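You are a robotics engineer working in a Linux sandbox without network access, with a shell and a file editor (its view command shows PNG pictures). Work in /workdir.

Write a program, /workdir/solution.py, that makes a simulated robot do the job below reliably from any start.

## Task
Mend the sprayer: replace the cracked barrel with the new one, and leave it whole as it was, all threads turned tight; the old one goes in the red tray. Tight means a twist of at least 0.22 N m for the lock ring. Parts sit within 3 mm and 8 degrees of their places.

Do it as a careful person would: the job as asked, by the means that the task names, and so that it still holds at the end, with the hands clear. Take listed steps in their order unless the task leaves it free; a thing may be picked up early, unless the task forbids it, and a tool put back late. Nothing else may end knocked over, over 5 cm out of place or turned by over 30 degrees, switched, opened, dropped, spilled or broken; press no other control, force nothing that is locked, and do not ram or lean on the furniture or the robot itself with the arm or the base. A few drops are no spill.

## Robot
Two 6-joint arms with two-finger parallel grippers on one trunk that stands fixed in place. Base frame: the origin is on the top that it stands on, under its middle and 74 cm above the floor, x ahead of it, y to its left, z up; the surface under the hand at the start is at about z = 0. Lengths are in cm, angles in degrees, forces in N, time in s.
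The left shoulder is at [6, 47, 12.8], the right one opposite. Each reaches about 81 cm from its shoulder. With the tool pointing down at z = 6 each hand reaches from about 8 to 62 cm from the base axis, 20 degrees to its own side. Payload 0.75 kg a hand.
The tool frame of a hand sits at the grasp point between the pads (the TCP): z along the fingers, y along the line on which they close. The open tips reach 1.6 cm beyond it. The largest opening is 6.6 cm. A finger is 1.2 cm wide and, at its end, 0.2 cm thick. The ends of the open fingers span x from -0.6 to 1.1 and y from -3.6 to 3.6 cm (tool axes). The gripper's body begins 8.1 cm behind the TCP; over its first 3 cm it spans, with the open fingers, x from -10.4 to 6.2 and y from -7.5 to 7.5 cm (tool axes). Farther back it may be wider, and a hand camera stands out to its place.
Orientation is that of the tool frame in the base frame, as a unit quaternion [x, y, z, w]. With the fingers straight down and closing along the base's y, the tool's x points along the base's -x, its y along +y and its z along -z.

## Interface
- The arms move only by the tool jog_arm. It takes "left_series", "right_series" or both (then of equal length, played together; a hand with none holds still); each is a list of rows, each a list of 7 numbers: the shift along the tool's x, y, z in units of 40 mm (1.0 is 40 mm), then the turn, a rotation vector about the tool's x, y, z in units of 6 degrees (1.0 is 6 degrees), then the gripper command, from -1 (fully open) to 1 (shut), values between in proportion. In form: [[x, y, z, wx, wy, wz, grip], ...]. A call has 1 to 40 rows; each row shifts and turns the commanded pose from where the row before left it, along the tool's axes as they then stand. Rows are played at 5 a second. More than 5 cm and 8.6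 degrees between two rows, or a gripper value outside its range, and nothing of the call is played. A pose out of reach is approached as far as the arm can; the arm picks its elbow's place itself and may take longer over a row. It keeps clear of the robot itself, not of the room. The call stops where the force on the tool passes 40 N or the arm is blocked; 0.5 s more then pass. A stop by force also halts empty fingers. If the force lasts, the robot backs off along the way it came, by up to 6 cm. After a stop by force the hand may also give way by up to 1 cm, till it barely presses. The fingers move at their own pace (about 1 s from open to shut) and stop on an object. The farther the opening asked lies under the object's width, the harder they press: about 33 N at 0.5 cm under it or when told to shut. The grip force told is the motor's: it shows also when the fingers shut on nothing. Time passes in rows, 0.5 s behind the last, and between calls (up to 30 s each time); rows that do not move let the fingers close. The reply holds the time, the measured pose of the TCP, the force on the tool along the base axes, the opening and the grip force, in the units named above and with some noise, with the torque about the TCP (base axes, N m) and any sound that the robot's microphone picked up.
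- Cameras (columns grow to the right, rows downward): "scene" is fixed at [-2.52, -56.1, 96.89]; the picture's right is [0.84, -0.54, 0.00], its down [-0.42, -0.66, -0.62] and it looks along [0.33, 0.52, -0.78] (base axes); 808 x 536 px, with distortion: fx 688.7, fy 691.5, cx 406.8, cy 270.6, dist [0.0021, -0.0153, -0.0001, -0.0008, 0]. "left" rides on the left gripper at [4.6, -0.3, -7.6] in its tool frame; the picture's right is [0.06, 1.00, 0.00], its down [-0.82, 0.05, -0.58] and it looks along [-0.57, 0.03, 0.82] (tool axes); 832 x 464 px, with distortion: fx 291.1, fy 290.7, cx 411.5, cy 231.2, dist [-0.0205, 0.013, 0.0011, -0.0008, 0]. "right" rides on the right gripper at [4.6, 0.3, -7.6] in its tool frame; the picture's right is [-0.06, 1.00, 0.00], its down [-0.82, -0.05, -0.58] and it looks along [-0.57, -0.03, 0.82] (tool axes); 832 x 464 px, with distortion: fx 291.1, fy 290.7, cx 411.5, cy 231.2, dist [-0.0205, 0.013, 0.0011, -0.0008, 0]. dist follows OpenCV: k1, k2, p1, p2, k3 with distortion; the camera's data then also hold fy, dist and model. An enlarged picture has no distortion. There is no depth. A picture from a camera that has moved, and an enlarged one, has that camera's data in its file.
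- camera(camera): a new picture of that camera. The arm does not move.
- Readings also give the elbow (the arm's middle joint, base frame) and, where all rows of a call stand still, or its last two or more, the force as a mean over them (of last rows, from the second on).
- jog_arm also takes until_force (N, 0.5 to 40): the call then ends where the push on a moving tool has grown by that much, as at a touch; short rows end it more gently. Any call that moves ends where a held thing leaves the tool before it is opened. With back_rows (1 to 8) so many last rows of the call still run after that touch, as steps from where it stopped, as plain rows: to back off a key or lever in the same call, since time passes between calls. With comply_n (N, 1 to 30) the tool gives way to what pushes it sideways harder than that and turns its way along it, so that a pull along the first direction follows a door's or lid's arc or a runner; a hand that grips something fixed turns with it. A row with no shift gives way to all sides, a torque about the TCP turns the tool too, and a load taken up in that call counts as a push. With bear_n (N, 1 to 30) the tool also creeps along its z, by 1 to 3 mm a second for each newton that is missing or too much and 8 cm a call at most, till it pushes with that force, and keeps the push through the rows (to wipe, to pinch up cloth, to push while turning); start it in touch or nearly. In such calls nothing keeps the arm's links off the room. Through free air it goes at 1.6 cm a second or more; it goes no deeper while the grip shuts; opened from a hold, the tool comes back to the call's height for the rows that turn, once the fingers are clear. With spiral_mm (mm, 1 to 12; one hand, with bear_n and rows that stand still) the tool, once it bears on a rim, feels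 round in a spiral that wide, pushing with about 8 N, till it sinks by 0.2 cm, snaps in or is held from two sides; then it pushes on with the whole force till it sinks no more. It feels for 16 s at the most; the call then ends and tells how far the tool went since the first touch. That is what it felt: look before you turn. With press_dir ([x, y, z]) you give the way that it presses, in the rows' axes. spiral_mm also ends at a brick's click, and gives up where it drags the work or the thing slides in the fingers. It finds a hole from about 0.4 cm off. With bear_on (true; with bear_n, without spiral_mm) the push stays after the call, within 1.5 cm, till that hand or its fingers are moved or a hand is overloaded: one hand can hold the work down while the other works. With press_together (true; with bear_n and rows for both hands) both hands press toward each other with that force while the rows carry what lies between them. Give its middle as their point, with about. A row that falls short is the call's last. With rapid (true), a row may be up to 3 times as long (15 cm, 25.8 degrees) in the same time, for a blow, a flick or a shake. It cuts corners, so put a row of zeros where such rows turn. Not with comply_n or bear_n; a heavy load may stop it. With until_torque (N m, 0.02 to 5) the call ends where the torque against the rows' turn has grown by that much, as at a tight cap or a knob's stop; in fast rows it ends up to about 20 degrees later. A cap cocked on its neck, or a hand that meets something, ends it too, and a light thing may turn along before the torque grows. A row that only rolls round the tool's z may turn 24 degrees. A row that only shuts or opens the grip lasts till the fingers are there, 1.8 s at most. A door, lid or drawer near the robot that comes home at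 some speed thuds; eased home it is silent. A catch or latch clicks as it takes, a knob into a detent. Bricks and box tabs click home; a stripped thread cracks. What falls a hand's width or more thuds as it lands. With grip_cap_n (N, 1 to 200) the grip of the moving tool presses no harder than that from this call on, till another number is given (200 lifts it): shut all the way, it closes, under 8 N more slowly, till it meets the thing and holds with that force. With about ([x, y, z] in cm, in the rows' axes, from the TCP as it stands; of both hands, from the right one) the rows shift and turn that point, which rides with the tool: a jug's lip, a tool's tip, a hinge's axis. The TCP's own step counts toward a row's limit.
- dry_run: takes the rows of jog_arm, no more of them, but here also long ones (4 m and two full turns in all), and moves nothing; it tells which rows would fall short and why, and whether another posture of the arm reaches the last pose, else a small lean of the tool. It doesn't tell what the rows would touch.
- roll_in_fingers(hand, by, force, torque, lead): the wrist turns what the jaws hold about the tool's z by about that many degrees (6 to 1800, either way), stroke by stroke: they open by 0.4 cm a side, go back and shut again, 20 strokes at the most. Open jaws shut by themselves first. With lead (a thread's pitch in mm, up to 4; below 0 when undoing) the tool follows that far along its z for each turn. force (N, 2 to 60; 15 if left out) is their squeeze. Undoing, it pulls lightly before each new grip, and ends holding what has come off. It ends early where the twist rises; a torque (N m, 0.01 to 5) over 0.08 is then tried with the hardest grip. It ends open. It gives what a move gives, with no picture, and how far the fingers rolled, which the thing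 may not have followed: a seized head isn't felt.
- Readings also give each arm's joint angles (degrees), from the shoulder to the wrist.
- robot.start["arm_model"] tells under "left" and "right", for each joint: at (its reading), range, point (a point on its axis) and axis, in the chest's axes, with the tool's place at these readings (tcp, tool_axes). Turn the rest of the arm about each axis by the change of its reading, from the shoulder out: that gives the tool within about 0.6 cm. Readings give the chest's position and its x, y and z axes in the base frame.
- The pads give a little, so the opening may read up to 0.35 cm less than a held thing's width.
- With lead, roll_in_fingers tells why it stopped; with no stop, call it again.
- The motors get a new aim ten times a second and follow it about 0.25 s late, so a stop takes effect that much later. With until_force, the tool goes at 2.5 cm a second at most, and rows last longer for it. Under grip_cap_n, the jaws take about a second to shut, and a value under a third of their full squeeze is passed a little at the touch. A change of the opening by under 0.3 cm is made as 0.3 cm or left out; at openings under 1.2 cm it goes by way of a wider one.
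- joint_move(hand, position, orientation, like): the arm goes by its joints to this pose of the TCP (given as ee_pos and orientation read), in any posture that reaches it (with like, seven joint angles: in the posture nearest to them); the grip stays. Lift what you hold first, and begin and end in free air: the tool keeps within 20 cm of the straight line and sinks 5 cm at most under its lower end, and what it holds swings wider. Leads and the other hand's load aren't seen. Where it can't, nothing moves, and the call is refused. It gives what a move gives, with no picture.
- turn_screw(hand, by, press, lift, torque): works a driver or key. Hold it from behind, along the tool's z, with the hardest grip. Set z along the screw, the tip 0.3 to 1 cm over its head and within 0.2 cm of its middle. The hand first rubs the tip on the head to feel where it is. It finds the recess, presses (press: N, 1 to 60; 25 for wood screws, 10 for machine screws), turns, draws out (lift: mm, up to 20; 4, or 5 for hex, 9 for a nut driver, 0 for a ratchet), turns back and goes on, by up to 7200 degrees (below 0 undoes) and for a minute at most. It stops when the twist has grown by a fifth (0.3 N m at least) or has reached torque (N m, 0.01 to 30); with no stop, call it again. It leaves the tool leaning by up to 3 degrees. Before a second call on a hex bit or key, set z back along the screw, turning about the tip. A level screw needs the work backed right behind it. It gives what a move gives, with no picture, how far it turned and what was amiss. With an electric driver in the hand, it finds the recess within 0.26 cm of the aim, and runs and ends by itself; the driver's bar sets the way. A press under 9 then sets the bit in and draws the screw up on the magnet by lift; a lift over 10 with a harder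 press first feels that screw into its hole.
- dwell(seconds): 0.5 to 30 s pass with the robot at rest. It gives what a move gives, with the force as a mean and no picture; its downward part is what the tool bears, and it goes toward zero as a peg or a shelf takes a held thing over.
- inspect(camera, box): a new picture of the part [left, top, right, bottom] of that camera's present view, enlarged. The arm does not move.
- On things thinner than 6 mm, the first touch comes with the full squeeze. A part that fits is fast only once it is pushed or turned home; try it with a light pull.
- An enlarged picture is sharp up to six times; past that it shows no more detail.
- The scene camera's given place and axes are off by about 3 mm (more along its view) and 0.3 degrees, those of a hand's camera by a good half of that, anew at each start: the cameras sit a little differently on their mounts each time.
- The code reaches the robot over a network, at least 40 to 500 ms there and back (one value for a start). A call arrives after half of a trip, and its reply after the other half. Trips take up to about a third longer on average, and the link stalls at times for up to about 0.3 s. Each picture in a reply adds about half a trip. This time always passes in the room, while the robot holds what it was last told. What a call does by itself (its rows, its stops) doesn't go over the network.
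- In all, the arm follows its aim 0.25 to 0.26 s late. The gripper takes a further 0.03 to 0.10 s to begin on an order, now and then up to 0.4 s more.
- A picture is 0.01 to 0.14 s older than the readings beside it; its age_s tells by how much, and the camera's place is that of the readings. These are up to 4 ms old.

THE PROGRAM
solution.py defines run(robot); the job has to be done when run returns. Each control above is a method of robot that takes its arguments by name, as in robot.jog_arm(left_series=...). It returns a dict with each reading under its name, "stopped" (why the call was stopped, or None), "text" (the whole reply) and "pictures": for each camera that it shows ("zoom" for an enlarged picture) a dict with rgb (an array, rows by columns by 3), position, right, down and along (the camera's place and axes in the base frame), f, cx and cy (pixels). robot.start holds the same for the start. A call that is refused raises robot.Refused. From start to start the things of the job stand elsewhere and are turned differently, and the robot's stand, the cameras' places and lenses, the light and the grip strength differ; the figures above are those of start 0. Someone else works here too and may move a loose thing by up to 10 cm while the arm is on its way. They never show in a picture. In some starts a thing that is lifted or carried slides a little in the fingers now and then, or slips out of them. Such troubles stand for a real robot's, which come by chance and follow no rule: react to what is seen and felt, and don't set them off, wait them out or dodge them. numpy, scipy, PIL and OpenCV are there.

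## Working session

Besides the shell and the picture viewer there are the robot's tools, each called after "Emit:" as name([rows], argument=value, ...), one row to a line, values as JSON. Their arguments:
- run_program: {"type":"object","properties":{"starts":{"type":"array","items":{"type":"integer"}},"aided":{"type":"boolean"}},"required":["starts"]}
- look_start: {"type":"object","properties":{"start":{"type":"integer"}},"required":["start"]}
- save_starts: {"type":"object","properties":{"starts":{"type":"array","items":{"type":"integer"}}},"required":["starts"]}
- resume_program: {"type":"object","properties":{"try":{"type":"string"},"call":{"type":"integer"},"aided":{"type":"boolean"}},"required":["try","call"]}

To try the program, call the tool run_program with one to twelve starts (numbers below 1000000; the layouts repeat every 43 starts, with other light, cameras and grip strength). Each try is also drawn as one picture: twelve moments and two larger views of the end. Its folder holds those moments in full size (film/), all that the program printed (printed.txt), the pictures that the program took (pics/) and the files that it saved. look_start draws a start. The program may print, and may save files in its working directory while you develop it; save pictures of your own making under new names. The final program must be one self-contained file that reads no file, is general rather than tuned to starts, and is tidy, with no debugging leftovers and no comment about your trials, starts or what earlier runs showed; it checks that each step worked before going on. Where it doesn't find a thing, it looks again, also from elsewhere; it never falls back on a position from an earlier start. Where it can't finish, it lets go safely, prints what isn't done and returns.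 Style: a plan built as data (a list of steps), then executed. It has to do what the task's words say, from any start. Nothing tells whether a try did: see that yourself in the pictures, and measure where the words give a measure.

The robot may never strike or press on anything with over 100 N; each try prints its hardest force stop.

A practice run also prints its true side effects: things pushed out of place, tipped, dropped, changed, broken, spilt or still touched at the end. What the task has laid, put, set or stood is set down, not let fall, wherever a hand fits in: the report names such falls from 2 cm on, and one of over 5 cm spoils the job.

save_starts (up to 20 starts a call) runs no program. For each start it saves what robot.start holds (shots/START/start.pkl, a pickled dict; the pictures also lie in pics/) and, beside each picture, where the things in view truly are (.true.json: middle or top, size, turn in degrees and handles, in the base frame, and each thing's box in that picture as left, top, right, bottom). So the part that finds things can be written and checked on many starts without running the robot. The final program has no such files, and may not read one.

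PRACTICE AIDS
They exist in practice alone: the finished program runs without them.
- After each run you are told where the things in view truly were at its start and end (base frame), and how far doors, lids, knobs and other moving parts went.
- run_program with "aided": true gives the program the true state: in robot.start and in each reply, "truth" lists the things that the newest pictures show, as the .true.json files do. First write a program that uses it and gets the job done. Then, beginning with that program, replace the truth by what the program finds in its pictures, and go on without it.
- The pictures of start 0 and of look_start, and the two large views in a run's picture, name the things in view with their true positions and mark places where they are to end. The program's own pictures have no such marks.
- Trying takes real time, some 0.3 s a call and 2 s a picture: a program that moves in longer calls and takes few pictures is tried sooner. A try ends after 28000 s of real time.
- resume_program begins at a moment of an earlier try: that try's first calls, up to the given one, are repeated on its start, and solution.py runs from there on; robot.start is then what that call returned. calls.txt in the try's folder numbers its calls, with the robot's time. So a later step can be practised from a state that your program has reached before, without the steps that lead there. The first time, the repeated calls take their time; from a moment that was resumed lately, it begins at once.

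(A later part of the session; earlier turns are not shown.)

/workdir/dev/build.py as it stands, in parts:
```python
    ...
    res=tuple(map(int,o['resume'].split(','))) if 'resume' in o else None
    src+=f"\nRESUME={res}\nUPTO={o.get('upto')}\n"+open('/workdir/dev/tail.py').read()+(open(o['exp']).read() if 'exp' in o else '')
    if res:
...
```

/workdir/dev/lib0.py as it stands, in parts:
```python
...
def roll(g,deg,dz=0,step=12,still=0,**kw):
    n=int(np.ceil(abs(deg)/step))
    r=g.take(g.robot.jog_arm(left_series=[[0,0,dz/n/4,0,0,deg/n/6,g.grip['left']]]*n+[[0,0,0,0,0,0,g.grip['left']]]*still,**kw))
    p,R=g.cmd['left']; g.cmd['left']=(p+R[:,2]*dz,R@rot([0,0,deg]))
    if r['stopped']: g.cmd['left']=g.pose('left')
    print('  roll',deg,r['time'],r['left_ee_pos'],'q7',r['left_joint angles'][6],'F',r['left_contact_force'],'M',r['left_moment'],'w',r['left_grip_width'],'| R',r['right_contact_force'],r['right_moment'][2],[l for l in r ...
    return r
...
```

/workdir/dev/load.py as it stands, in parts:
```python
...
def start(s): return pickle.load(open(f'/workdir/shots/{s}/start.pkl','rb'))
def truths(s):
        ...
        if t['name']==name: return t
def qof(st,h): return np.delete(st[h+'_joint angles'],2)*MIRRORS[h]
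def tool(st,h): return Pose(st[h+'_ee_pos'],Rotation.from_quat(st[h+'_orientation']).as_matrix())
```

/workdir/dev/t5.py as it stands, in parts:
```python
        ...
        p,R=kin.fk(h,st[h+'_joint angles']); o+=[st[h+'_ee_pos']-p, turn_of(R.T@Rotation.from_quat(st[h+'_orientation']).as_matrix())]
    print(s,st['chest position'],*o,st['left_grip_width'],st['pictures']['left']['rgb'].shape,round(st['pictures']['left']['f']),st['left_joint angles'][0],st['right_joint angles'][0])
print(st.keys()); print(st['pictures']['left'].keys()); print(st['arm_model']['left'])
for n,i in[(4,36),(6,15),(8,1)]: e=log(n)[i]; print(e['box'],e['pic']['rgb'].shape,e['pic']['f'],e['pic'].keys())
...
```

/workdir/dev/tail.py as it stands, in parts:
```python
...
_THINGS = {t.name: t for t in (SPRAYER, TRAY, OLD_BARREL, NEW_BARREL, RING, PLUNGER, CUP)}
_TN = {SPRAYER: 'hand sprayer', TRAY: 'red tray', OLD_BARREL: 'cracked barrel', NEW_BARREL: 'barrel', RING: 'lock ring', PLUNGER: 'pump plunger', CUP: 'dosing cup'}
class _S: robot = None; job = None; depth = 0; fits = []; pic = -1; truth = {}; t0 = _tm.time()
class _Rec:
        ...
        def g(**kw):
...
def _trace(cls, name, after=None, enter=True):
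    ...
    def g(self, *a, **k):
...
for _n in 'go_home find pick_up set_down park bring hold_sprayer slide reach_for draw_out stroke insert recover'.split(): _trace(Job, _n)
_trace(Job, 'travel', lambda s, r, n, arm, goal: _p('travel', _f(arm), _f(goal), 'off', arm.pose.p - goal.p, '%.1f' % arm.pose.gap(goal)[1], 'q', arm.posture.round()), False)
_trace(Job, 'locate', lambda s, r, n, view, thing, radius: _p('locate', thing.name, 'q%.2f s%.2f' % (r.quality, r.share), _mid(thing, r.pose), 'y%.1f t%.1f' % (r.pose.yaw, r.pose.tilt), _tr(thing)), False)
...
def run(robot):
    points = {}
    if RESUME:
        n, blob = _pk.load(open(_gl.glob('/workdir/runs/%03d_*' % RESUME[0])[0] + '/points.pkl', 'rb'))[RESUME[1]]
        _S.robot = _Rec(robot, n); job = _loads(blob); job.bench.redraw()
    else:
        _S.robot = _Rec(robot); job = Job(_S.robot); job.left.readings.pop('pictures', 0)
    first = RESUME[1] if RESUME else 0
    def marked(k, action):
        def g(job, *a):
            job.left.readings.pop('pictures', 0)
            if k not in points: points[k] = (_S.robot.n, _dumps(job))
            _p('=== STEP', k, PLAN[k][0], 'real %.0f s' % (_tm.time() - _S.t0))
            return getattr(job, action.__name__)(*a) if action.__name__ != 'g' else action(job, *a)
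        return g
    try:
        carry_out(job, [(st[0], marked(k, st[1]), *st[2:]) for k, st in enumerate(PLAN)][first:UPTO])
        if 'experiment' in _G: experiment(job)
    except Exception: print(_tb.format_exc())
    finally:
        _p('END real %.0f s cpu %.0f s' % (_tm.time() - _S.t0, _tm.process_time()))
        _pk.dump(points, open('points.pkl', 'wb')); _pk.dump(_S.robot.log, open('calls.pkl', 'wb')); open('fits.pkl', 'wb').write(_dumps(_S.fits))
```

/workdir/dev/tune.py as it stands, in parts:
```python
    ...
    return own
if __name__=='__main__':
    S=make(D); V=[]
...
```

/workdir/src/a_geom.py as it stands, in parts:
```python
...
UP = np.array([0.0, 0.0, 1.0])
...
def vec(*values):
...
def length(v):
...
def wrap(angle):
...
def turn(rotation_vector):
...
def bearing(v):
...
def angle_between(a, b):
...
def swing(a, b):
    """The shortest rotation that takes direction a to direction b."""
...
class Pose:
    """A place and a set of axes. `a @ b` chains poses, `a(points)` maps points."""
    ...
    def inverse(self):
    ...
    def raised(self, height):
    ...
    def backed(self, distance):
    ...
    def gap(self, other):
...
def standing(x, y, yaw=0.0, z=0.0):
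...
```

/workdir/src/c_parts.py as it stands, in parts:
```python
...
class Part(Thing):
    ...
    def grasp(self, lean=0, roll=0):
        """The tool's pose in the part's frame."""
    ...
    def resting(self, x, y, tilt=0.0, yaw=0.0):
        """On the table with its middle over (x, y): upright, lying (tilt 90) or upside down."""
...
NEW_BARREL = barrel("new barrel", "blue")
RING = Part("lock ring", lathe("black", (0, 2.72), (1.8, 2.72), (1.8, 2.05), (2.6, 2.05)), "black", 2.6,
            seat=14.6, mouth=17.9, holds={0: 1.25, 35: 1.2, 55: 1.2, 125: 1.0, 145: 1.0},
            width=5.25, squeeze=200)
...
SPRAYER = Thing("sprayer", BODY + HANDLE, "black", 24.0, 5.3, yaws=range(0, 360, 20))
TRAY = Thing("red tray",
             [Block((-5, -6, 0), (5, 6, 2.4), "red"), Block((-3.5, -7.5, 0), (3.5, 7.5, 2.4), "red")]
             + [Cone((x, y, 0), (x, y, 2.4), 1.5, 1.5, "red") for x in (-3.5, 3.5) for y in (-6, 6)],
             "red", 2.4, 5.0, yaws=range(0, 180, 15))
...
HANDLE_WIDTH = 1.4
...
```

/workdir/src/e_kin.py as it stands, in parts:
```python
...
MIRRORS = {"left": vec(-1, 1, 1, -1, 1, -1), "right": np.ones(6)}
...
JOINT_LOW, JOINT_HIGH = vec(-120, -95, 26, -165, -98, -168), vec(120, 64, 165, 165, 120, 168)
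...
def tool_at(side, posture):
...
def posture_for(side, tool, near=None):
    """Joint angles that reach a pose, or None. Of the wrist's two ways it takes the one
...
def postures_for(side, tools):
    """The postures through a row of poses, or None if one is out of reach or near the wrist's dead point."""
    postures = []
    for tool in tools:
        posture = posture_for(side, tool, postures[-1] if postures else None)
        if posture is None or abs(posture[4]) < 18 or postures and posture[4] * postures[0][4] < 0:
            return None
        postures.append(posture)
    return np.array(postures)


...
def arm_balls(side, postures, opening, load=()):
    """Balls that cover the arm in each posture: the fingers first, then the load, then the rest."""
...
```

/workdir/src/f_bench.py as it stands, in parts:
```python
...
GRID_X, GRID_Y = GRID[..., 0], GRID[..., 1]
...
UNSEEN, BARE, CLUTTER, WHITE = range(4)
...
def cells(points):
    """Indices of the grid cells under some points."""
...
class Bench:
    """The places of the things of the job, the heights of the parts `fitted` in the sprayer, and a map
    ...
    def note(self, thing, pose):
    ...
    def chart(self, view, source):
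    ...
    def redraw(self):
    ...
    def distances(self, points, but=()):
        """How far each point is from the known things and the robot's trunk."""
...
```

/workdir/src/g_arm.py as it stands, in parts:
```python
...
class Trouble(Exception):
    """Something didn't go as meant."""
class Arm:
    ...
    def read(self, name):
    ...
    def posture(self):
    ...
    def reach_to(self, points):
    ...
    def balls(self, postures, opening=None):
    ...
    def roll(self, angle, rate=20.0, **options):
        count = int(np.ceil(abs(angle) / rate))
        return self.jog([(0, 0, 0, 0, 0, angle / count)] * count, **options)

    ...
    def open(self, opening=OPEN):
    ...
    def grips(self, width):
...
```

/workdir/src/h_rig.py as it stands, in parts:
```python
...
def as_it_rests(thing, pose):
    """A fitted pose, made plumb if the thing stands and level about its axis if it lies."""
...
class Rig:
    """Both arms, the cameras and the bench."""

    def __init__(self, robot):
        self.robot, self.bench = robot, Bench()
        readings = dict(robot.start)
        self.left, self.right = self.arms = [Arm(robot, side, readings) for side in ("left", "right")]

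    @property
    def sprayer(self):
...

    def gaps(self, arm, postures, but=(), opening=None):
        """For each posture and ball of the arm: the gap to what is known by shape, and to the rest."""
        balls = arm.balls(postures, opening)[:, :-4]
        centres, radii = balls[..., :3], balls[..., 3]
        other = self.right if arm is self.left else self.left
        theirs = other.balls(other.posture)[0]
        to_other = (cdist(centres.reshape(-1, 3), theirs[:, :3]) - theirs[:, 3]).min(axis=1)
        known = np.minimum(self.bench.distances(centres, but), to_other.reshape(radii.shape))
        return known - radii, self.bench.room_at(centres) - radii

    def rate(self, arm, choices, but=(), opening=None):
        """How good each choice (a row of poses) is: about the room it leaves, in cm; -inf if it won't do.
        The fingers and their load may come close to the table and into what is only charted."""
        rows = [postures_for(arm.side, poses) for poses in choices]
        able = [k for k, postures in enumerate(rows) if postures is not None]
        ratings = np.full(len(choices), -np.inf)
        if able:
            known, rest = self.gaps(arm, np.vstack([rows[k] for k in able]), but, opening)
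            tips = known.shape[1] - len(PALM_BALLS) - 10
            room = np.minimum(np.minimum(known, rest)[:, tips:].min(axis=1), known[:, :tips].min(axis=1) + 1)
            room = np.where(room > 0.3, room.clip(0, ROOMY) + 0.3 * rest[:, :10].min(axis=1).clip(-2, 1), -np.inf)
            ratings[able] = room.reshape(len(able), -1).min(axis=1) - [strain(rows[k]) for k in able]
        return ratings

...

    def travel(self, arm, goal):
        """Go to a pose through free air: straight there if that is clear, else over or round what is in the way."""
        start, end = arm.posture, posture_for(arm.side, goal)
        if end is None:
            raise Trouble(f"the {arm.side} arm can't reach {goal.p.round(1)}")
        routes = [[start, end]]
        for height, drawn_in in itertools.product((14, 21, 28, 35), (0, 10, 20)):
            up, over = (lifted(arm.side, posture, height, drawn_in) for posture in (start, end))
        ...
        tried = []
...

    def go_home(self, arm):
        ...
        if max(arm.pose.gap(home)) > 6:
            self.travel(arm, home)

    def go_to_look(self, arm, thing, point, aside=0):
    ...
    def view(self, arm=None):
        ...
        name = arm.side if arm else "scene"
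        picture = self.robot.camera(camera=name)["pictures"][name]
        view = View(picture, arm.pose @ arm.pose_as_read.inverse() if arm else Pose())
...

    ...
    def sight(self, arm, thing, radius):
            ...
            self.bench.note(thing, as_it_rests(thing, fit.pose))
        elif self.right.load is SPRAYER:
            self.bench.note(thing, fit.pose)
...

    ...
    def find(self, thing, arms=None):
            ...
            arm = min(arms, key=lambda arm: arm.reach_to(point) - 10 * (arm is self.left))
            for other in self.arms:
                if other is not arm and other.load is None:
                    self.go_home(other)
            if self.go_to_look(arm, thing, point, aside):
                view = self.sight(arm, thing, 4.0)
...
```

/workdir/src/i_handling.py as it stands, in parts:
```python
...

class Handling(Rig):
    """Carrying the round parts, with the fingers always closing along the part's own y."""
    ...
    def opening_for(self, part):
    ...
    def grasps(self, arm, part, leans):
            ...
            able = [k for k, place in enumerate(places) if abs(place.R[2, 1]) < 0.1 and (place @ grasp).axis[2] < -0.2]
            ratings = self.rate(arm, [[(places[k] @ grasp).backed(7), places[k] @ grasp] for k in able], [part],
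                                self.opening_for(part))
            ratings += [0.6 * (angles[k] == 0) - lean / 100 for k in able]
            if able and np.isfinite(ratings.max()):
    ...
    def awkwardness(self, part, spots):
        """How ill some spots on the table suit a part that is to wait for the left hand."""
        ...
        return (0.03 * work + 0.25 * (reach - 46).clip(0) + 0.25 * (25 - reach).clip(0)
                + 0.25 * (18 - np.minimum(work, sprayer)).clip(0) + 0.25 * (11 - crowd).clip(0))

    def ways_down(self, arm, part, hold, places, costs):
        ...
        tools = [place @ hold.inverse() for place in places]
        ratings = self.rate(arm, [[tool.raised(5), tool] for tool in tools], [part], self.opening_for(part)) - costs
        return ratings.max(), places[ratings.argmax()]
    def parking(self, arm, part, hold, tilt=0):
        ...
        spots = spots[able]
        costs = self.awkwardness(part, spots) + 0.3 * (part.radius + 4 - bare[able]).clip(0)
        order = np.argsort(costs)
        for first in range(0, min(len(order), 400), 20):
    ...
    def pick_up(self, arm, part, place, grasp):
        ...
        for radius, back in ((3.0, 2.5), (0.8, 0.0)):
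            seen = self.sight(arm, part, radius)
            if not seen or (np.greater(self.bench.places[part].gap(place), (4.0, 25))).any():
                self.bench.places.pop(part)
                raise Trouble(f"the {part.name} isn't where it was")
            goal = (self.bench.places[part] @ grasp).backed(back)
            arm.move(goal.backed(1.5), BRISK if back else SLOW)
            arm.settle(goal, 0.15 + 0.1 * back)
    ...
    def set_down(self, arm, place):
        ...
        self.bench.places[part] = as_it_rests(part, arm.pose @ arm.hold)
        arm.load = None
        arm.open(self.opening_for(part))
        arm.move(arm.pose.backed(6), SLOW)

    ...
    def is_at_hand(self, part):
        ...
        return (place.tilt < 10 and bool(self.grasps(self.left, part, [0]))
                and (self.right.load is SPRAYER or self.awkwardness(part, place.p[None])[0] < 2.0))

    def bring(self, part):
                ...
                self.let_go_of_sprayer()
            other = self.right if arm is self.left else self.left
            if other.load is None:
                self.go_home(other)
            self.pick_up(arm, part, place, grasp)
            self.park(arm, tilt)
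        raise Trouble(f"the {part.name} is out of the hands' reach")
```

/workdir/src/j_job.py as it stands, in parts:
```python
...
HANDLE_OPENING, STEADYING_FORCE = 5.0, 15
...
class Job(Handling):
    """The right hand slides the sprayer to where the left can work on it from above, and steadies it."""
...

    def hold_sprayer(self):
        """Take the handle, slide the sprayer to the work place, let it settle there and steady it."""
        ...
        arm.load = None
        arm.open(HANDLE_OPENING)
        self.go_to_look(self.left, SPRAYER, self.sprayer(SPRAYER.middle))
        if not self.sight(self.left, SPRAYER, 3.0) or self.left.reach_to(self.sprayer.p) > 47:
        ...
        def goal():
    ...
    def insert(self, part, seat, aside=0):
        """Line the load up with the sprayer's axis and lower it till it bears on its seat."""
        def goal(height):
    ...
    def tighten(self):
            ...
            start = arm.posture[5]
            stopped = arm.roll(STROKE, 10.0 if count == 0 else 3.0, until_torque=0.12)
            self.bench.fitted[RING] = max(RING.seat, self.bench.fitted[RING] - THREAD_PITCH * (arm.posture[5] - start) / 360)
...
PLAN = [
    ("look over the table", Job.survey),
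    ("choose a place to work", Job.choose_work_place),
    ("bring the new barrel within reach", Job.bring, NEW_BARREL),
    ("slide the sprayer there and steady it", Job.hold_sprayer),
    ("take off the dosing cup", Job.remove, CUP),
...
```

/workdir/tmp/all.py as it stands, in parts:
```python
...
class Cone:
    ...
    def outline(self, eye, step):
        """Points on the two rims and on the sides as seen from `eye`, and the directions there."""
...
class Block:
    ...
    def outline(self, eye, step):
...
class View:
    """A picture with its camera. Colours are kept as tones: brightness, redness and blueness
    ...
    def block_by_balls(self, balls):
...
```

```bash
cd /workdir; wc -l src/*.py | tail -12; cat > dev/mock.py <<'E'
"""kinematic mock: exact arms, perfect sight, synthetic chart; tests the planner.  mock.py starts [-v] [-j seed]"""
import sys,os
os.environ['OMP_NUM_THREADS']='1'; os.environ['OPENBLAS_NUM_THREADS']='1'
from load import *
import traceback
V='-v' in sys.argv
EXTRA={4:('red tray',(22,10),-110),11:('red tray',(22,8),-120),12:('red tray',(20,18),-100)}
class Mock:
    class Refused(Exception): pass
    def __init__(s,n,seed=0):
        s.start=st=start(n); s.T=T=truths(n); s.q={h:qof(st,h) for h in('left','right')}; s.w={h:6.6 for h in s.q}; s.t=0; s.calls=0; s.pics=0; s.jm=0; s.worst=(9,'')
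        if n in EXTRA and 'red tray' not in T: T['red tray']=dict(centre=[*EXTRA[n][1],1.2],yaw=EXTRA[n][2])
        s.true={SPRAYER:standing(*T['hand sprayer']['centre'][:2],T['hand sprayer']['yaw']),TRAY:standing(*T['red tray']['centre'][:2],T['red tray']['yaw'])}
        b=T['barrel']; s.true[NEW_BARREL]=NEW_BARREL.resting(*b['centre'][:2],90 if b['tilt']>45 else 0,{5:180,17:90}.get(n,0))
        v=View(st['pictures']['scene']); b=Bench(); b.places=dict(s.true)
        for h in s.q: v.block_by_balls(arm_balls(h,s.q[h],6.6)[0]+(0,0,0,.6))
        b.chart(v,'scene'); g=np.where(b.charts['scene']==UNSEEN,BARE,b.charts['scene'])
        for k,t in T.items():
            if k.startswith(('trap','lure')): g[np.hypot(GRID_X-t['centre'][0],GRID_Y-t['centre'][1])<t['size'][0]/2+1]=WHITE if 'bucket' in k else CLUTTER
        s.g=g
        if seed:
            r=np.random.default_rng(seed*100+n)
            for _ in range(1000):
                th=[NEW_BARREL,NEW_BARREL,TRAY,SPRAYER][r.integers(4)]; p=s.true[th]; c=p(th.middle)+np.r_[r.uniform(-9,9,2),0]
                q=th.resting(*c[:2],[0,90][r.random()<.6],r.uniform(0,360)) if th is NEW_BARREL else standing(*c[:2],p.yaw+r.uniform(-35,35))
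                b.places={k:x for k,x in s.true.items() if k is not th}; b.charts['scene']=g; b.back=47; b.redraw()
                pts=q(np.vstack([so.outline(vec(0,0,50),1.)[0] for so in th.shape]))
                if b.distances(pts).min()>1.5 and b.free_within[cells(pts)].min()>0.9 and pts[:,0].min()>3: s.true[th]=q; s.note='%s->%s t%.0f'%(th.name,c.round(),q.tilt); break
    def reply(s):
        r={'stopped':None}
        for h,q in s.q.items():
            P=tool_at(h,q); r.update({h+'_ee_pos':P.p,h+'_orientation':Rotation.from_matrix(P.R).as_quat(),h+'_joint angles':np.insert(q*MIRRORS[h],2,0),h+'_grip_width':s.w[h],h+'_moment':-0.5*P.axis})
        return r
    def jog_arm(s,**k):
        h='left' if 'left_series' in k else 'right'; arm=getattr(s.job,h); s.calls+=1; s.t+=.7
        for r in k[h+'_series']:
            r=np.array(r); s.t+=.2
            assert length(r[:3])*4<=5 and (length(r[3:6])*6<=8.6 or (not r[:5].any() and abs(r[5])<=4)),r
            P=tool_at(h,s.q[h])@Pose(r[:3]*4,turn(r[3:6]*6))
            if isinstance(arm.load,Part):
                f=P@arm.hold; d=f(arm.load.middle)-s.true[SPRAYER].p
                floor=(15.2 if arm.load is RING else arm.load.seat) if length(d[:2])<2 else (0 if f.tilt<45 else 1.5)
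                if f.p[2]<floor: P=P.raised(floor-f.p[2])
            W=[JOINT_LOW.copy(),JOINT_HIGH.copy()]; JOINT_LOW[:]-=4; JOINT_HIGH[:]+=4
            q=posture_for(h,P,s.q[h]); JOINT_LOW[:],JOINT_HIGH[:]=W
            if q is None: return {**s.reply(),'stopped':'out of reach'}
            assert abs(q-s.q[h]).max()<45,(q,s.q[h])
            s.q[h]=q; s.w[h]=(1-r[6])*3.3 if r[6]<1 else s.width
            if arm.load: s.true[arm.load]=P@arm.hold
        return {**s.reply(),'stopped':'torque' if 'until_torque' in k and s.job.bench.fitted[RING]<14.8 else None}
    def joint_move(s,hand,position,orientation,like):
        s.jm+=1; s.t+=4; q=posture_for(hand,Pose(position,Rotation.from_quat(orientation).as_matrix()).raised(-.8),np.delete(like,2)*MIRRORS[hand]); s.q[hand]=q; return s.reply()
class MJ(Job):
    def view(s,arm=None): s.robot.pics+=1; return 1
    def sight(s,arm,thing,radius): s.robot.pics+=1; s.bench.note(thing,as_it_rests(thing,s.robot.true[thing])); return 1
    def overlook(s,*things):
        s.robot.pics+=1
        for t in things: s.bench.places[t]=s.robot.true[t]
        s.bench.charts['scene']=s.robot.g; s.bench.redraw()
    def check_hold(s,arm,view): pass
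    def close_on(s,arm,part,grasp): s.robot.width=part.width; Job.close_on(s,arm,part,grasp); s.story.append('%s%d'%(arm.side[0].upper(),round(180-angle_between(grasp.axis,UP)))) if part is NEW_BARREL else 0
    def grip_handle(s,f): s.robot.width=1.4; Job.grip_handle(s,f)
    def set_down(s,arm,place): s.story.append('%s(%.0f,%.0f)'%(arm.load.name.split()[-1][:2],*place.p[:2])); Job.set_down(s,arm,place)
    def shortfall(s,arm,c): s.sf.append(Job.shortfall(s,arm,c)); return s.sf[-1]
    def travel(s,arm,goal):
        s.sf=[]; Job.travel(s,arm,goal); s.robot.worst=min(s.robot.worst,(-min(s.sf),s.step))
        if V: print('   travel',arm.side,goal.p,arm.posture.round(),len(s.sf),min(s.sf))
Bench_chart=Bench.chart
Bench.chart=lambda s,v,k: None if v==1 else Bench_chart(s,v,k)
if __name__=='__main__':
  a=[x for x in sys.argv[1:] if x!='-v']; seeds=eval(a[1]) if len(a)>1 else [0]
  for seed in seeds:
    for n in eval(a[0]):
        m=Mock(n,seed); m.start={**m.start,**m.reply()}; j=m.job=MJ(m); j.story=[]; t0=time.time(); o='ok'
        try:
            for k,(name,act,*args) in enumerate(PLAN):
                j.step=k
                if V: print(name)
                getattr(j,act.__name__)(*args)
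                if act.__name__=='hold_sprayer': g=j.right.hold.inverse(); j.story.append('S(%.0f,%.0f)->W(%.0f,%.0f) r%.0f a%.0f p%.0f'%(*j.first_place.p[:2],*j.work_place.p[:2],j.left.reach_to(j.work_place.p),wrap(bearing(g.axis)-180),angle_between(g.axis,UP)-90))
        except Trouble as e: o='TROUBLE step %d %s'%(k,e)
        except Exception: o=traceback.format_exc()
        print(n,seed,getattr(m,'note',''),o,'| t%.0f calls%d pics%d jm%d cpu%.0f worst %.1f@%s |'%(m.t,m.calls,m.pics,m.jm,time.time()-t0,*m.worst),' '.join(j.story),flush=True)
E
cd dev; timeout 300 python3 mock.py "[0]" -v
```

```text
  110 src/a_geom.py
   94 src/b_shapes.py
  103 src/c_parts.py
  201 src/d_vision.py
  119 src/e_kin.py
  123 src/f_bench.py
  164 src/g_arm.py
  177 src/h_rig.py
  138 src/i_handling.py
  297 src/j_job.py
 1526 total
look over the table
   travel left [29. 47. 33.] [ -0. -21.  92.   0. 110.  -0.] 1 -11.17804954072415
   travel right [23.82 -8.63 27.  ] [ 65.  14.  64.   0. 103.   0.] 1 -9.484191105727849
   travel right [ 29. -47.  33.] [ -0. -21.  92.  -0. 110.  -0.] 1 -9.500000000000004
   travel left [24.89 17.78 27.  ] [-57.  -2.  84.  -0.  98.  -0.] 1 -8.077991423623708
   travel left [26.75 35.73 21.  ] [-29. -23. 117.   0.  87.  -0.] 1 -8.077991423623697
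   travel left [29. 47. 33.] [  0. -21.  92.  -0. 110.   0.] 1 -13.583549753191281
   travel right [ 18.27 -21.7   21.  ] [ 64. -15. 109.   0.  85.   0.] 1 -5.960081758301438
choose a place to work
bring the new barrel within reach
   travel right [ 21.48 -10.9   17.53] [ 74.   4.  97. -15.  76.  77.] 1 -2.7384095948170417
   travel right [10.   10.79 15.77] [86. 37. 49.  1. 79. -4.] 1 -1.414999999999977
   travel right [10.    8.98 18.33] [85. 32. 53.  1. 80. -5.] 1 -1.6563653326136594
   travel right [10.   10.79 15.77] [86. 37. 49.  1. 79. -4.] 1 -1.4150000000000036
   travel right [10.    8.98 18.33] [85. 32. 53.  1. 80. -5.] 1 -1.656365332613647
   travel right [10.   10.79 15.77] [86. 37. 49.  1. 79. -4.] 1 -1.4150000000000036
   travel right [10.    8.98 18.33] [85. 32. 53.  1. 80. -5.] 1 -1.656365332613647
   travel right [10.   10.79 15.77] [86. 37. 49.  1. 79. -4.] 1 -1.4150000000000036
   travel right [10.    8.98 18.33] [85. 32. 53.  1. 80. -5.] 1 -1.656365332613647
   travel right [10.   10.79 15.77] [86. 37. 49.  1. 79. -4.] 1 -1.4150000000000036
0 0  TROUBLE step 2 the new barrel is out of the hands' reach | t129 calls87 pics21 jm0 cpu5 worst 1.4@2 | R15 ba(10,11) R15 ba(10,11) R15 ba(10,11) R15 ba(10,11) R15 ba(10,11)
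```

```bash
cd /workdir; python3 - <<'E'
def sub(p,*pairs):
    p='/workdir/'+p; s=open(p).read()
    for a,b in pairs:
        assert s.count(a)==1,(s.count(a),a); s=s.replace(a,b)
    open(p,'w').write(s)
open('/workdir/dev/ed.py','w').write('''def sub(p,*pairs):
    p='/workdir/'+p; s=open(p).read()
    for a,b in pairs:
        assert s.count(a)==1,(s.count(a),a); s=s.replace(a,b)
    open(p,'w').write(s)
''')
sub('src/h_rig.py',
('''    """Both arms, the cameras and the bench."""''','''    """Both arms, the cameras and the bench. An arm that holds nothing waits at home while the other moves."""'''),
('''    def gaps(self, arm, postures, but=(), opening=None):
        """For each posture and ball of the arm: the gap to what is known by shape, and to the rest."""
''','''    def other(self, arm):
        return self.right if arm is self.left else self.left

    def gaps(self, arm, postures, but=(), opening=None):
        """For each posture and ball of the arm: the gap to what is known by shape, and to the rest."""
'''),
('''        other = self.right if arm is self.left else self.left
        theirs = other.balls(other.posture)[0]
        to_other = (cdist(centres.reshape(-1, 3), theirs[:, :3]) - theirs[:, 3]).min(axis=1)
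        known = np.minimum(self.bench.distances(centres, but), to_other.reshape(radii.shape))
''','''        known, other = self.bench.distances(centres, but), self.other(arm)
        if other not in but:
            theirs = other.balls(other.posture)[0]
            to_other = (cdist(centres.reshape(-1, 3), theirs[:, :3]) - theirs[:, 3]).min(axis=1)
            known = np.minimum(known, to_other.reshape(radii.shape))
'''),
('''        if able:
            known, rest''','''        if able:
            but = [*but] + [self.other(arm)] * (self.other(arm).load is None)
            known, rest'''),
('''    def travel(self, arm, goal):
        """Go to a pose''','''    def cross(self, arm, goal):
        """Go to a pose'''),
('''            self.travel(arm, home)
''','''            self.cross(arm, home)

    def travel(self, arm, goal):
        if self.other(arm).load is None:
            self.go_home(self.other(arm))
        self.cross(arm, goal)
'''),
('''            for other in self.arms:
                if other is not arm and other.load is None:
                    self.go_home(other)
''',''),
("elif self.right.load is SPRAYER:","elif self.right.load is SPRAYER and self.right.grips(HANDLE_WIDTH):"),
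)
sub('src/i_handling.py',
('''            other = self.right if arm is self.left else self.left
            if other.load is None:
                self.go_home(other)
''',''),
('''        costs = self.awkwardness(part, spots) + 0.3 * (part.radius + 4 - bare[able]).clip(0)
''','''        awkwardness = self.awkwardness(part, spots)
        costs = awkwardness + (awkwardness > 0.9 * HANDY) + 0.3 * (part.radius + 4 - bare[able]).clip(0)
'''),
("place.p[None])[0] < 2.0))","place.p[None])[0] < HANDY))"),
('''class Handling(Rig):''','''HANDY = 2.5  # the most awkwardness of a spot where a part is left to wait


class Handling(Rig):'''))
sub('src/j_job.py',
('''        arm.load = None
        arm.open(HANDLE_OPENING)
''','''        arm.open(HANDLE_OPENING)
'''))
sub('dev/mock.py',("def travel(s,arm,goal):\n        s.sf=[]; Job.travel(","def cross(s,arm,goal):\n        s.sf=[]; Job.cross("))
sub('dev/tail.py',("_trace(Job, 'travel'","_trace(Job, 'cross'"))
E
cd dev; (timeout 550 python3 mock.py "range(0,10)" > ../tmp/m0.txt 2>&1 &  timeout 550 python3 mock.py "range(10,20)" > ../tmp/m1.txt 2>&1; wait); cat ../tmp/m0.txt ../tmp/m1.txt
```

```text
0 0  TROUBLE step 9 the new barrel isn't where it was | t220 calls117 pics27 jm1 cpu6 worst -0.1@4 | R15 ba(10,11) S(31,8)->W(28,13) r40 a0 p15 cu(14,23) pl(0,21) ri(32,47) ba(37,30)
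1 0  TROUBLE step 9 the new barrel isn't where it was | t227 calls117 pics27 jm1 cpu3 worst -0.4@9 | R25 ba(6,15) S(25,7)->W(24,11) r40 a-30 p15 cu(32,47) pl(28,59) ri(14,27) ba(31,33)
/workdir/tmp/all.py:886: RuntimeWarning: invalid value encountered in scalar divide
  return self.jog([(0, 0, 0, 0, 0, angle / count)] * count, **options)
2 0  TROUBLE step 9 the new barrel isn't where it was | t223 calls118 pics27 jm0 cpu4 worst -0.4@2 | R15 ba(10,11) S(44,-8)->W(36,19) r41 a-0 p15 cu(18,25) pl(44,35) ri(30,39) ba(23,9)
3 0  TROUBLE step 2 the new barrel isn't where it was | t27 calls9 pics7 jm0 cpu3 worst 0.5@0 | 
4 0  TROUBLE step 2 the new barrel isn't where it was | t20 calls8 pics7 jm0 cpu1 worst 0.2@2 | 
5 0  TROUBLE step 9 the new barrel isn't where it was | t220 calls115 pics27 jm1 cpu7 worst -0.4@8 | R55 ba(8,21) S(31,8)->W(22,9) r41 a-15 p15 cu(32,47) pl(36,17) ri(18,27) ba(33,31)
6 0  TROUBLE step 0 the left arm was stopped: out of reach | t1 calls1 pics0 jm0 cpu0 worst 9.0@ | 
7 0  ok | t420 calls228 pics46 jm2 cpu3 worst -0.4@8 | L0 ba(6,21) S(23,3)->W(20,9) r40 a-0 p15 cu(34,17) pl(20,27) ri(32,49) ba(33,33) L0
8 0  TROUBLE step 2 the new barrel isn't where it was | t29 calls9 pics7 jm0 cpu3 worst 0.5@2 | 
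9 0  TROUBLE step 9 the new barrel isn't where it was | t226 calls116 pics27 jm1 cpu2 worst -0.2@5 | R25 ba(8,13) S(28,6)->W(26,11) r41 a-0 p15 cu(42,19) pl(16,25) ri(0,23) ba(35,31)
10 0  ok | t422 calls228 pics46 jm2 cpu3 worst -0.3@15 | L0 ba(6,21) S(23,1)->W(20,9) r40 a-15 p15 cu(34,39) pl(38,11) ri(38,51) ba(32,25) L0
11 0  TROUBLE step 2 the new barrel isn't where it was | t53 calls24 pics10 jm0 cpu3 worst -0.0@0 | R0 ba(14,-1)
12 0  TROUBLE step 9 the new barrel isn't where it was | t225 calls119 pics27 jm1 cpu4 worst -0.4@5 | R0 ba(16,5) S(30,-7)->W(34,13) r44 a60 p15 cu(34,31) pl(4,21) ri(32,45) ba(20,18)
13 0  TROUBLE step 9 the new barrel isn't where it was | t219 calls115 pics27 jm1 cpu2 worst -0.3@7 | R15 ba(10,11) S(28,10)->W(28,13) r40 a0 p15 cu(14,23) pl(2,21) ri(28,59) ba(28,31)
14 0  TROUBLE step 2 the new barrel isn't where it was | t23 calls8 pics7 jm0 cpu3 worst 2.3@0 | 
15 0  TROUBLE step 2 the new barrel isn't where it was | t31 calls9 pics7 jm0 cpu3 worst -0.1@2 | 
/workdir/tmp/all.py:886: RuntimeWarning: invalid value encountered in scalar divide
  return self.jog([(0, 0, 0, 0, 0, angle / count)] * count, **options)
16 0  TROUBLE step 9 the new barrel isn't where it was | t222 calls116 pics27 jm1 cpu2 worst -0.3@7 | R0 ba(16,5) S(35,8)->W(32,15) r41 a45 p15 cu(10,19) pl(36,41) ri(32,53) ba(27,28)
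17 0  ok | t439 calls231 pics46 jm2 cpu4 worst -1.4@15 | R75 ba(0,21) S(24,-0)->W(22,9) r41 a0 p15 cu(28,31) pl(30,43) ri(28,59) ba(14,23) L0
18 0  ok | t440 calls232 pics46 jm2 cpu3 worst -0.4@13 | R25 ba(2,15) S(30,-5)->W(12,3) r44 a0 p15 cu(26,31) pl(34,11) ri(32,43) ba(20,16) L0
19 0  TROUBLE step 9 the new barrel isn't where it was | t198 calls102 pics24 jm1 cpu4 worst -0.1@5 | S(31,5)->W(28,13) r40 a-0 p15 cu(10,13) pl(0,21) ri(32,43) ba(24,30)
```

```bash
cd /workdir; python3 - <<'E'
import sys; sys.path.insert(0,'dev')
from ed import sub
sub('src/g_arm.py',("count = int(np.ceil(abs(angle) / rate))","count = max(1, int(np.ceil(abs(angle) / rate)))"))
sub('src/i_handling.py',
('''            seen = self.sight(arm, part, radius)
            if not seen or (np.greater(self.bench.places[part].gap(place), (4.0, 25))).any():
                self.bench.places.pop(part)
                raise Trouble(f"the {part.name} isn't where it was")
            goal = (self.bench.places[part] @ grasp).backed(back)
''','''            seen = self.sight(arm, part, radius) and self.bench.places[part]
            if not seen or length(seen.p - place.p) > 4 or angle_between(seen.axis, place.axis) > 25:
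                self.bench.places.pop(part)
                raise Trouble(f"the {part.name} isn't where it was")
            place = self.bench.places[part] = Pose(seen.p, swing(place.axis, seen.axis) @ place.R)
            goal = (place @ grasp).backed(back)
'''))
from load import *
for s in range(20):
    st=start(s); print(s,[ (tool(st,h).p.round(),qof(st,h).round()) for h in('left','right')])
print([(j['range']) for j in st['arm_model']['right']['joints']] if 'joints' in st['arm_model']['right'] else st['arm_model']['right'])
E
```

```text
0 [(array([29., 21., 32.]), array([-49.,   1.,  71.,  -0., 109., -49.])), (array([ 30., -47.,  33.]), array([  0., -19.,  91.,  -0., 109.,  -0.]))]
1 [(array([29., 21., 32.]), array([-49.,   2.,  70.,  -0., 110., -49.])), (array([ 30., -47.,  33.]), array([  0., -19.,  91.,  -0., 109.,   0.]))]
2 [(array([30., 47., 33.]), array([ -0., -19.,  91.,   0., 109.,  -0.])), (array([ 30., -19.,  32.]), array([ 50.,   6.,  63.,   0., 111.,  50.]))]
3 [(array([30., 47., 32.]), array([  0., -19.,  91.,   0., 109.,   0.])), (array([ 30., -18.,  32.]), array([ 50.,   9.,  61.,   0., 112.,  50.]))]
4 [(array([30., 47., 32.]), array([  0., -19.,  91.,  -0., 109.,   0.])), (array([ 28., -36.,  32.]), array([ 26., -19.,  91.,   0., 109.,  26.]))]
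5 [(array([31., 28., 32.]), array([-37.,  -6.,  78.,  -0., 108., -37.])), (array([ 30., -47.,  32.]), array([  0., -19.,  91.,  -0., 109.,   0.]))]
6 [(array([28.,  7., 32.]), array([-61.,  32.,  23.,  -0., 126., -61.])), (array([ 30., -19.,  32.]), array([ 50.,   6.,  64.,   0., 111.,  49.]))]
7 [(array([29., 20., 32.]), array([-49.,   2.,  69.,  -0., 110., -49.])), (array([ 30., -47.,  32.]), array([  0., -19.,  91.,  -0., 109.,  -0.]))]
8 [(array([29., 21., 32.]), array([-49.,   1.,  70.,  -0., 109., -49.])), (array([ 30., -47.,  32.]), array([  0., -19.,  91.,  -0., 109.,  -0.]))]
9 [(array([27., 23., 32.]), array([-49.,  -5.,  77.,  -0., 109., -49.])), (array([ 30., -47.,  32.]), array([  0., -19.,  91.,  -0., 109.,   0.]))]
10 [(array([25., 14., 32.]), array([-60.,   9.,  60.,  -0., 112., -60.])), (array([ 30., -47.,  32.]), array([  0., -19.,  91.,   0., 109.,   0.]))]
11 [(array([30., 47., 32.]), array([ -0., -19.,  91.,   0., 109.,  -0.])), (array([ 30., -42.,  32.]), array([ 13., -18.,  90.,  -0., 109.,  13.]))]
12 [(array([30., 47., 35.]), array([ -0., -17.,  84.,   0., 114.,  -0.])), (array([ 29., -21.,  35.]), array([ 49.,   3.,  61.,   0., 116.,  49.]))]
13 [(array([27., 23., 32.]), array([-49.,  -4.,  76.,  -0., 109., -49.])), (array([ 30., -47.,  33.]), array([  0., -19.,  91.,   0., 109.,   0.]))]
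14 [(array([27., 11., 32.]), array([-60.,  18.,  47.,  -0., 116., -60.])), (array([ 30., -47.,  32.]), array([ -0., -19.,  91.,   0., 109.,  -0.]))]
15 [(array([26., 12., 32.]), array([-60.,  14.,  52.,  -0., 114., -60.])), (array([ 30., -47.,  33.]), array([  0., -19.,  91.,  -0., 109.,   0.]))]
16 [(array([29., 20., 32.]), array([-49.,   2.,  68.,  -0., 110., -49.])), (array([ 30., -47.,  32.]), array([  0., -19.,  91.,   0., 109.,   0.]))]
17 [(array([26., 12., 32.]), array([-60.,  16.,  51.,  -0., 115., -60.])), (array([ 30., -47.,  32.]), array([  0., -19.,  91.,  -0., 109.,  -0.]))]
18 [(array([28.,  8., 32.]), array([-61.,  27.,  33.,  -0., 122., -60.])), (array([ 31., -18.,  32.]), array([ 50.,   9.,  60.,   0., 112.,  50.]))]
19 [(array([29., 20., 35.]), array([-49.,   6.,  57.,  -0., 117., -49.])), (array([ 30., -47.,  33.]), array([  0., -19.,  91.,  -0., 109.,  -0.]))]
{'at': [0.05, -19.08, 0.0, 90.89, -0.07, 108.99, -0.08], 'range': [[-175.0, 175.0], [-104.0, 70.0], [0.0, 0.0], [2.0, 178.0], [-175.0, 175.0], [-105.0, 126.0], [-175.0, 175.0]], 'point': [[6.0, -47.0, -4.8], [6.0, -47.0, 0.0], [6.0, -47.0, 0.0], [1.82, -47.0, 30.3], [20.82, -46.99, 36.55], [30.32, -46.98, 39.67], [30.18, -46.99, 29.19]], 'axis': [[0.0, 0.0, 1.0], [-0.0008, 1.0, 0.0], [0.0, 0.0, 0.0], [-0.0008, 1.0, 0.0], [0.95, 0.0008, 0.3122], [-0.0004, 1.0, -0.0012], [-0.0139, -0.0012, -0.9999]], 'slides': [False, False, False, False, False, False, False], 'tcp': [30.05, -47.0, 19.7], 'tool_axes': [[-0.9999, -0.001, 0.0131], [-0.0011, 1.0, -0.0012], [-0.0131, -0.0012, -0.9999]]}
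```

```bash
cd /workdir/dev; sed -i 's/JOINT_LOW\[:\]-=4; JOINT_HIGH\[:\]+=4/JOINT_LOW[:]-=6; JOINT_HIGH[:]+=6.5/' mock.py; (timeout 550 python3 mock.py "range(0,10)" > ../tmp/m0.txt 2>&1 &  timeout 550 python3 mock.py "range(10,20)" > ../tmp/m1.txt 2>&1; wait); cat ../tmp/m0.txt ../tmp/m1.txt; cd ..; python3 dev/build.py
```

```text
0 0  ok | t414 calls228 pics46 jm2 cpu7 worst -0.3@13 | R15 ba(10,11) S(31,8)->W(28,13) r40 a0 p15 cu(14,23) pl(0,21) ri(32,47) ba(37,30) L0
1 0  ok | t425 calls227 pics46 jm2 cpu3 worst -0.4@9 | R25 ba(6,15) S(25,7)->W(24,11) r40 a-30 p15 cu(32,47) pl(28,59) ri(14,27) ba(31,33) L0
2 0  ok | t423 calls233 pics46 jm0 cpu3 worst -0.4@2 | R15 ba(10,11) S(44,-8)->W(36,19) r41 a-0 p15 cu(18,25) pl(44,35) ri(30,39) ba(23,9) L0
3 0  TROUBLE step 2 the left arm was stopped: out of reach | t35 calls15 pics8 jm0 cpu2 worst 0.5@0 | L25
4 0  ok | t434 calls233 pics46 jm0 cpu3 worst -0.4@9 | R25 ba(2,15) S(23,-14)->W(10,5) r42 a-0 p15 cu(22,25) pl(34,21) ri(30,35) ba(22,10) L0
5 0  ok | t416 calls227 pics46 jm2 cpu8 worst -0.4@13 | R55 ba(8,21) S(31,8)->W(22,9) r41 a-15 p15 cu(32,47) pl(36,17) ri(18,27) ba(33,31) L0
6 0  ok | t423 calls230 pics46 jm2 cpu3 worst -0.4@13 | L15 ba(2,21) S(23,-6)->W(14,7) r41 a0 p15 cu(26,31) pl(16,25) ri(32,43) ba(28,16) L0
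7 0  ok | t421 calls229 pics46 jm2 cpu3 worst -0.4@8 | L0 ba(6,21) S(23,3)->W(20,9) r40 a-0 p15 cu(34,17) pl(20,27) ri(32,49) ba(33,33) L0
8 0  ok | t435 calls231 pics46 jm2 cpu9 worst -0.4@13 | L15 ba(6,17) S(26,1)->W(22,9) r41 a-0 p15 cu(30,37) pl(30,25) ri(28,59) ba(16,28) L0
9 0  ok | t416 calls225 pics46 jm2 cpu4 worst -0.2@10 | R25 ba(8,13) S(28,6)->W(26,11) r41 a-0 p15 cu(42,19) pl(16,25) ri(0,23) ba(35,31) L0
10 0  ok | t422 calls228 pics46 jm2 cpu3 worst -0.3@15 | L0 ba(6,21) S(23,1)->W(20,9) r40 a-15 p15 cu(34,39) pl(38,11) ri(38,51) ba(32,25) L0
11 0  ok | t478 calls253 pics49 jm0 cpu4 worst -0.3@7 | R0 ba(14,-1) L0 ba(18,25) S(20,-18)->W(8,9) r38 a15 p15 cu(30,19) pl(30,33) ri(28,59) ba(22,8) L0
12 0  ok | t424 calls232 pics46 jm2 cpu3 worst -0.4@5 | R0 ba(16,5) S(30,-7)->W(34,13) r44 a60 p15 cu(34,31) pl(4,21) ri(32,45) ba(20,18) L0
13 0  ok | t413 calls225 pics46 jm2 cpu3 worst -0.3@7 | R15 ba(10,11) S(28,10)->W(28,13) r40 a0 p15 cu(14,23) pl(2,21) ri(28,59) ba(28,31) L0
14 0  ok | t437 calls230 pics46 jm2 cpu7 worst -0.4@13 | R25 ba(4,15) S(27,-2)->W(22,9) r41 a-0 p15 cu(28,35) pl(30,55) ri(22,67) ba(18,25) L0
15 0  ok | t441 calls230 pics46 jm2 cpu6 worst -0.4@13 | L25 ba(2,21) S(18,-1)->W(14,7) r41 a-60 p15 cu(28,37) pl(32,11) ri(28,59) ba(25,22) L0
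16 0  ok | t418 calls228 pics46 jm2 cpu4 worst -0.3@10 | R0 ba(16,5) S(35,8)->W(32,15) r41 a45 p15 cu(10,19) pl(36,41) ri(32,53) ba(27,28) L0
17 0  ok | t439 calls231 pics46 jm2 cpu4 worst -1.4@15 | R75 ba(0,21) S(24,-0)->W(22,9) r41 a0 p15 cu(28,31) pl(30,43) ri(28,59) ba(14,23) L0
18 0  ok | t440 calls232 pics46 jm2 cpu3 worst -0.4@13 | R25 ba(2,15) S(30,-5)->W(12,3) r44 a0 p15 cu(26,31) pl(34,11) ri(32,43) ba(20,16) L0
19 0  ok | t396 calls214 pics43 jm2 cpu5 worst -0.1@10 | S(31,5)->W(28,13) r40 a-0 p15 cu(10,13) pl(0,21) ri(32,43) ba(24,30) L0
1652 lines
```

```bash
cd /workdir; python3 - <<'E'
import sys; sys.path.insert(0,'dev')
from ed import sub
sub('src/i_handling.py',
('''            ratings = self.rate(arm, [[(places[k] @ grasp).backed(7), places[k] @ grasp] for k in able], [part],
                                self.opening_for(part))
''','''            ratings = self.rate(arm, [comings(places[k] @ grasp) for k in able], [part], self.opening_for(part))
'''),
("[[tool.raised(5), tool] for tool in tools]","[comings(tool) for tool in tools]"),
('''class Handling(Rig):''','''def comings(tool):
    """The poses that the hand passes as it comes to a part on the table and leaves."""
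    return [tool.backed(7), tool, tool.raised(6)]


class Handling(Rig):'''),
("+ 0.25 * (18 - np.minimum(work, sprayer)).clip(0) + 0.25 * (11 - crowd).clip(0))","+ 0.25 * (18 - np.minimum(work, sprayer)).clip(0) + 0.25 * (11 - crowd).clip(0)\n                + 0.08 * (10 - spots[:, 0]).clip(0))"))
E
python3 dev/build.py
```

```text
1657 lines
```

Emit:
run_program(starts=[0], aided=true)

```text
start 0: the program ran to its end; ended at 47 s after 21 calls; force stops 0; side effects: hs barrel is still touched; picture: runs/012_start0/film.png
truly, at the start (base frame, cm): hand sprayer middle [31.4, 7.7, 7.9], turned -76.0 degrees; barrel middle [23.5, -10.9, 5.3], turned 38.0 degrees; dosing cup middle [31.4, 7.8, 18.5], turned -76.0 degrees; lock ring middle [31.4, 7.8, 15.9], turned -76.0 degrees; scrap top [37.3, 30.0, 0.4], turned -123.0 degrees; trap bucket middle [34.4, -40.0, 4.3], turned -90.0 degrees; lure basket middle [28.9, -57.5, 2.2], turned -90.0 degrees; red tray middle [37.3, 30.0, 1.2], turned -123.0 degrees; trap funnel middle [27.9, -25.0, 2.2], turned -90.0 degrees; leaflet middle [61.5, -40.0, 13.3], turned -90.0 degrees; trap roof middle [43.4, -25.0, 0.9], turned -90.0 degrees; leaflet middle [60.1, 5.3, 13.3], turned -91.0 degrees
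truly, at the end (base frame, cm): hand sprayer middle [31.4, 7.7, 7.9], turned -76.0 degrees; barrel middle [23.6, -11.0, 5.3], turned 46.0 degrees; dosing cup middle [31.4, 7.8, 18.5], turned -76.0 degrees; lock ring middle [31.4, 7.8, 15.9], turned -76.0 degrees; scrap top [37.3, 30.0, 0.4], turned -123.0 degrees; trap funnel middle [27.9, -25.0, 2.2], turned -90.0 degrees; trap roof middle [43.4, -25.0, 0.9], turned -90.0 degrees; trap bucket middle [34.4, -40.0, 4.3], turned -90.0 degrees; red tray middle [37.3, 30.0, 1.2], turned -123.0 degrees; leaflet middle [60.1, 5.3, 13.3], turned -91.0 degrees
w barrel <[ 23.62 -10.14  -0.73] y-0 t0.0> <[-0.21  0.   10.77] y180 t165.0>
 13   29.1    go_home L
 14   36.2       NOTE jog_arm ["right joints allow a turn about the tool's z of: [90.0, -250.0]"]
 14   36.2    travel R <[ 21.61 -10.14  16.81] y180 t165.0> off [-0.18 -0.2  -0.55] 0.8 q [ 74.   6.  96. -15.  75.  78.]
 15   36.2    locate new barrel q0.72 s1.00 [ 23.36 -10.77   5.  ] y-0.1 t0.3 TRUE [23.5, -10.9, 5.3] y38 t0
 16   38.7      NOTE jog_arm ["right joints allow a turn about the tool's z of: [90.0, -250.0]"]
 17   40.5       NOTE jog_arm ["right joints allow a turn about the tool's z of: [90.0, -250.0]"]
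 17   40.5    settle R 1 calls off [ 0.09  0.02 -0.1 ] 0.1
 18   40.5    locate new barrel q0.68 s1.00 [ 23.32 -10.77   5.06] y-0.1 t0.2 TRUE [23.5, -10.9, 5.3] y38 t0
 19   43.0      NOTE jog_arm ["right joints allow a turn about the tool's z of: [90.0, -250.0]"]
 20   44.5       NOTE jog_arm ["right joints allow a turn about the tool's z of: [90.0, -250.0]"]
 20   44.5    settle R 1 calls off [-0.03 -0.01  0.  ] 0.0
 21   46.3       NOTE jog_arm ["right joints allow a turn about the tool's z of: [90.0, -250.0]"]
 21   46.3    shut R [200] None [ 23.09 -10.81  10.46] w3.65 F[-1.4 -2.2  3.8] tw-0.04 q6 78.4
 21   46.3    TROUBLE the fingers didn't close on the new barrel
Traceback (most recent call last):
  File "solution.py", line 1652, in run
    carry_out(job, [(st[0], marked(k, st[1]), *st[2:]) for k, st in enumerate(PLAN)][first:UPTO])
    ~~~~~~~~~^^^^^^^^^^^^^^^^^^^^^^^^^^^^^^^^^^^^^^^^^^^^^^^^^^^^^^^^^^^^^^^^^^^^^^^^^^^^^^^^^^^^
  File "solution.py", line 1534, in carry_out
    action(job, *arguments)
    ~~~~~~^^^^^^^^^^^^^^^^^
  File "solution.py", line 1649, in g
    return getattr(job, action.__name__)(*a) if action.__name__ != 'g' else action(job, *a)
           ~~~~~~~~~~~~~~~~~~~~~~~~~~~~~^^^^
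  File "solution.py", line 1588, in g
    try: r = f(self, *a, **k)
             ~^^^^^^^^^^^^^^^
  File "solution.py", line 1241, in bring
    self.pick_up(arm, part, place, grasp)
    ~~~~~~~~~~~~^^^^^^^^^^^^^^^^^^^^^^^^^
  File "solution.py", line 1588, in g
    try: r = f(self, *a, **k)
             ~^^^^^^^^^^^^^^^
  File "solution.py", line 1185, in pick_up
    self.close_on(arm, part, grasp)
    ~~~~~~~~~~~~~^^^^^^^^^^^^^^^^^^
  File "solution.py", line 1169, in close_on
    raise Trouble(f"the fingers didn't close on the {part.name}")
<run_path>.Trouble: the fingers didn't close on the new barrel

 21   46.3  END real 41 s cpu 8 s
```

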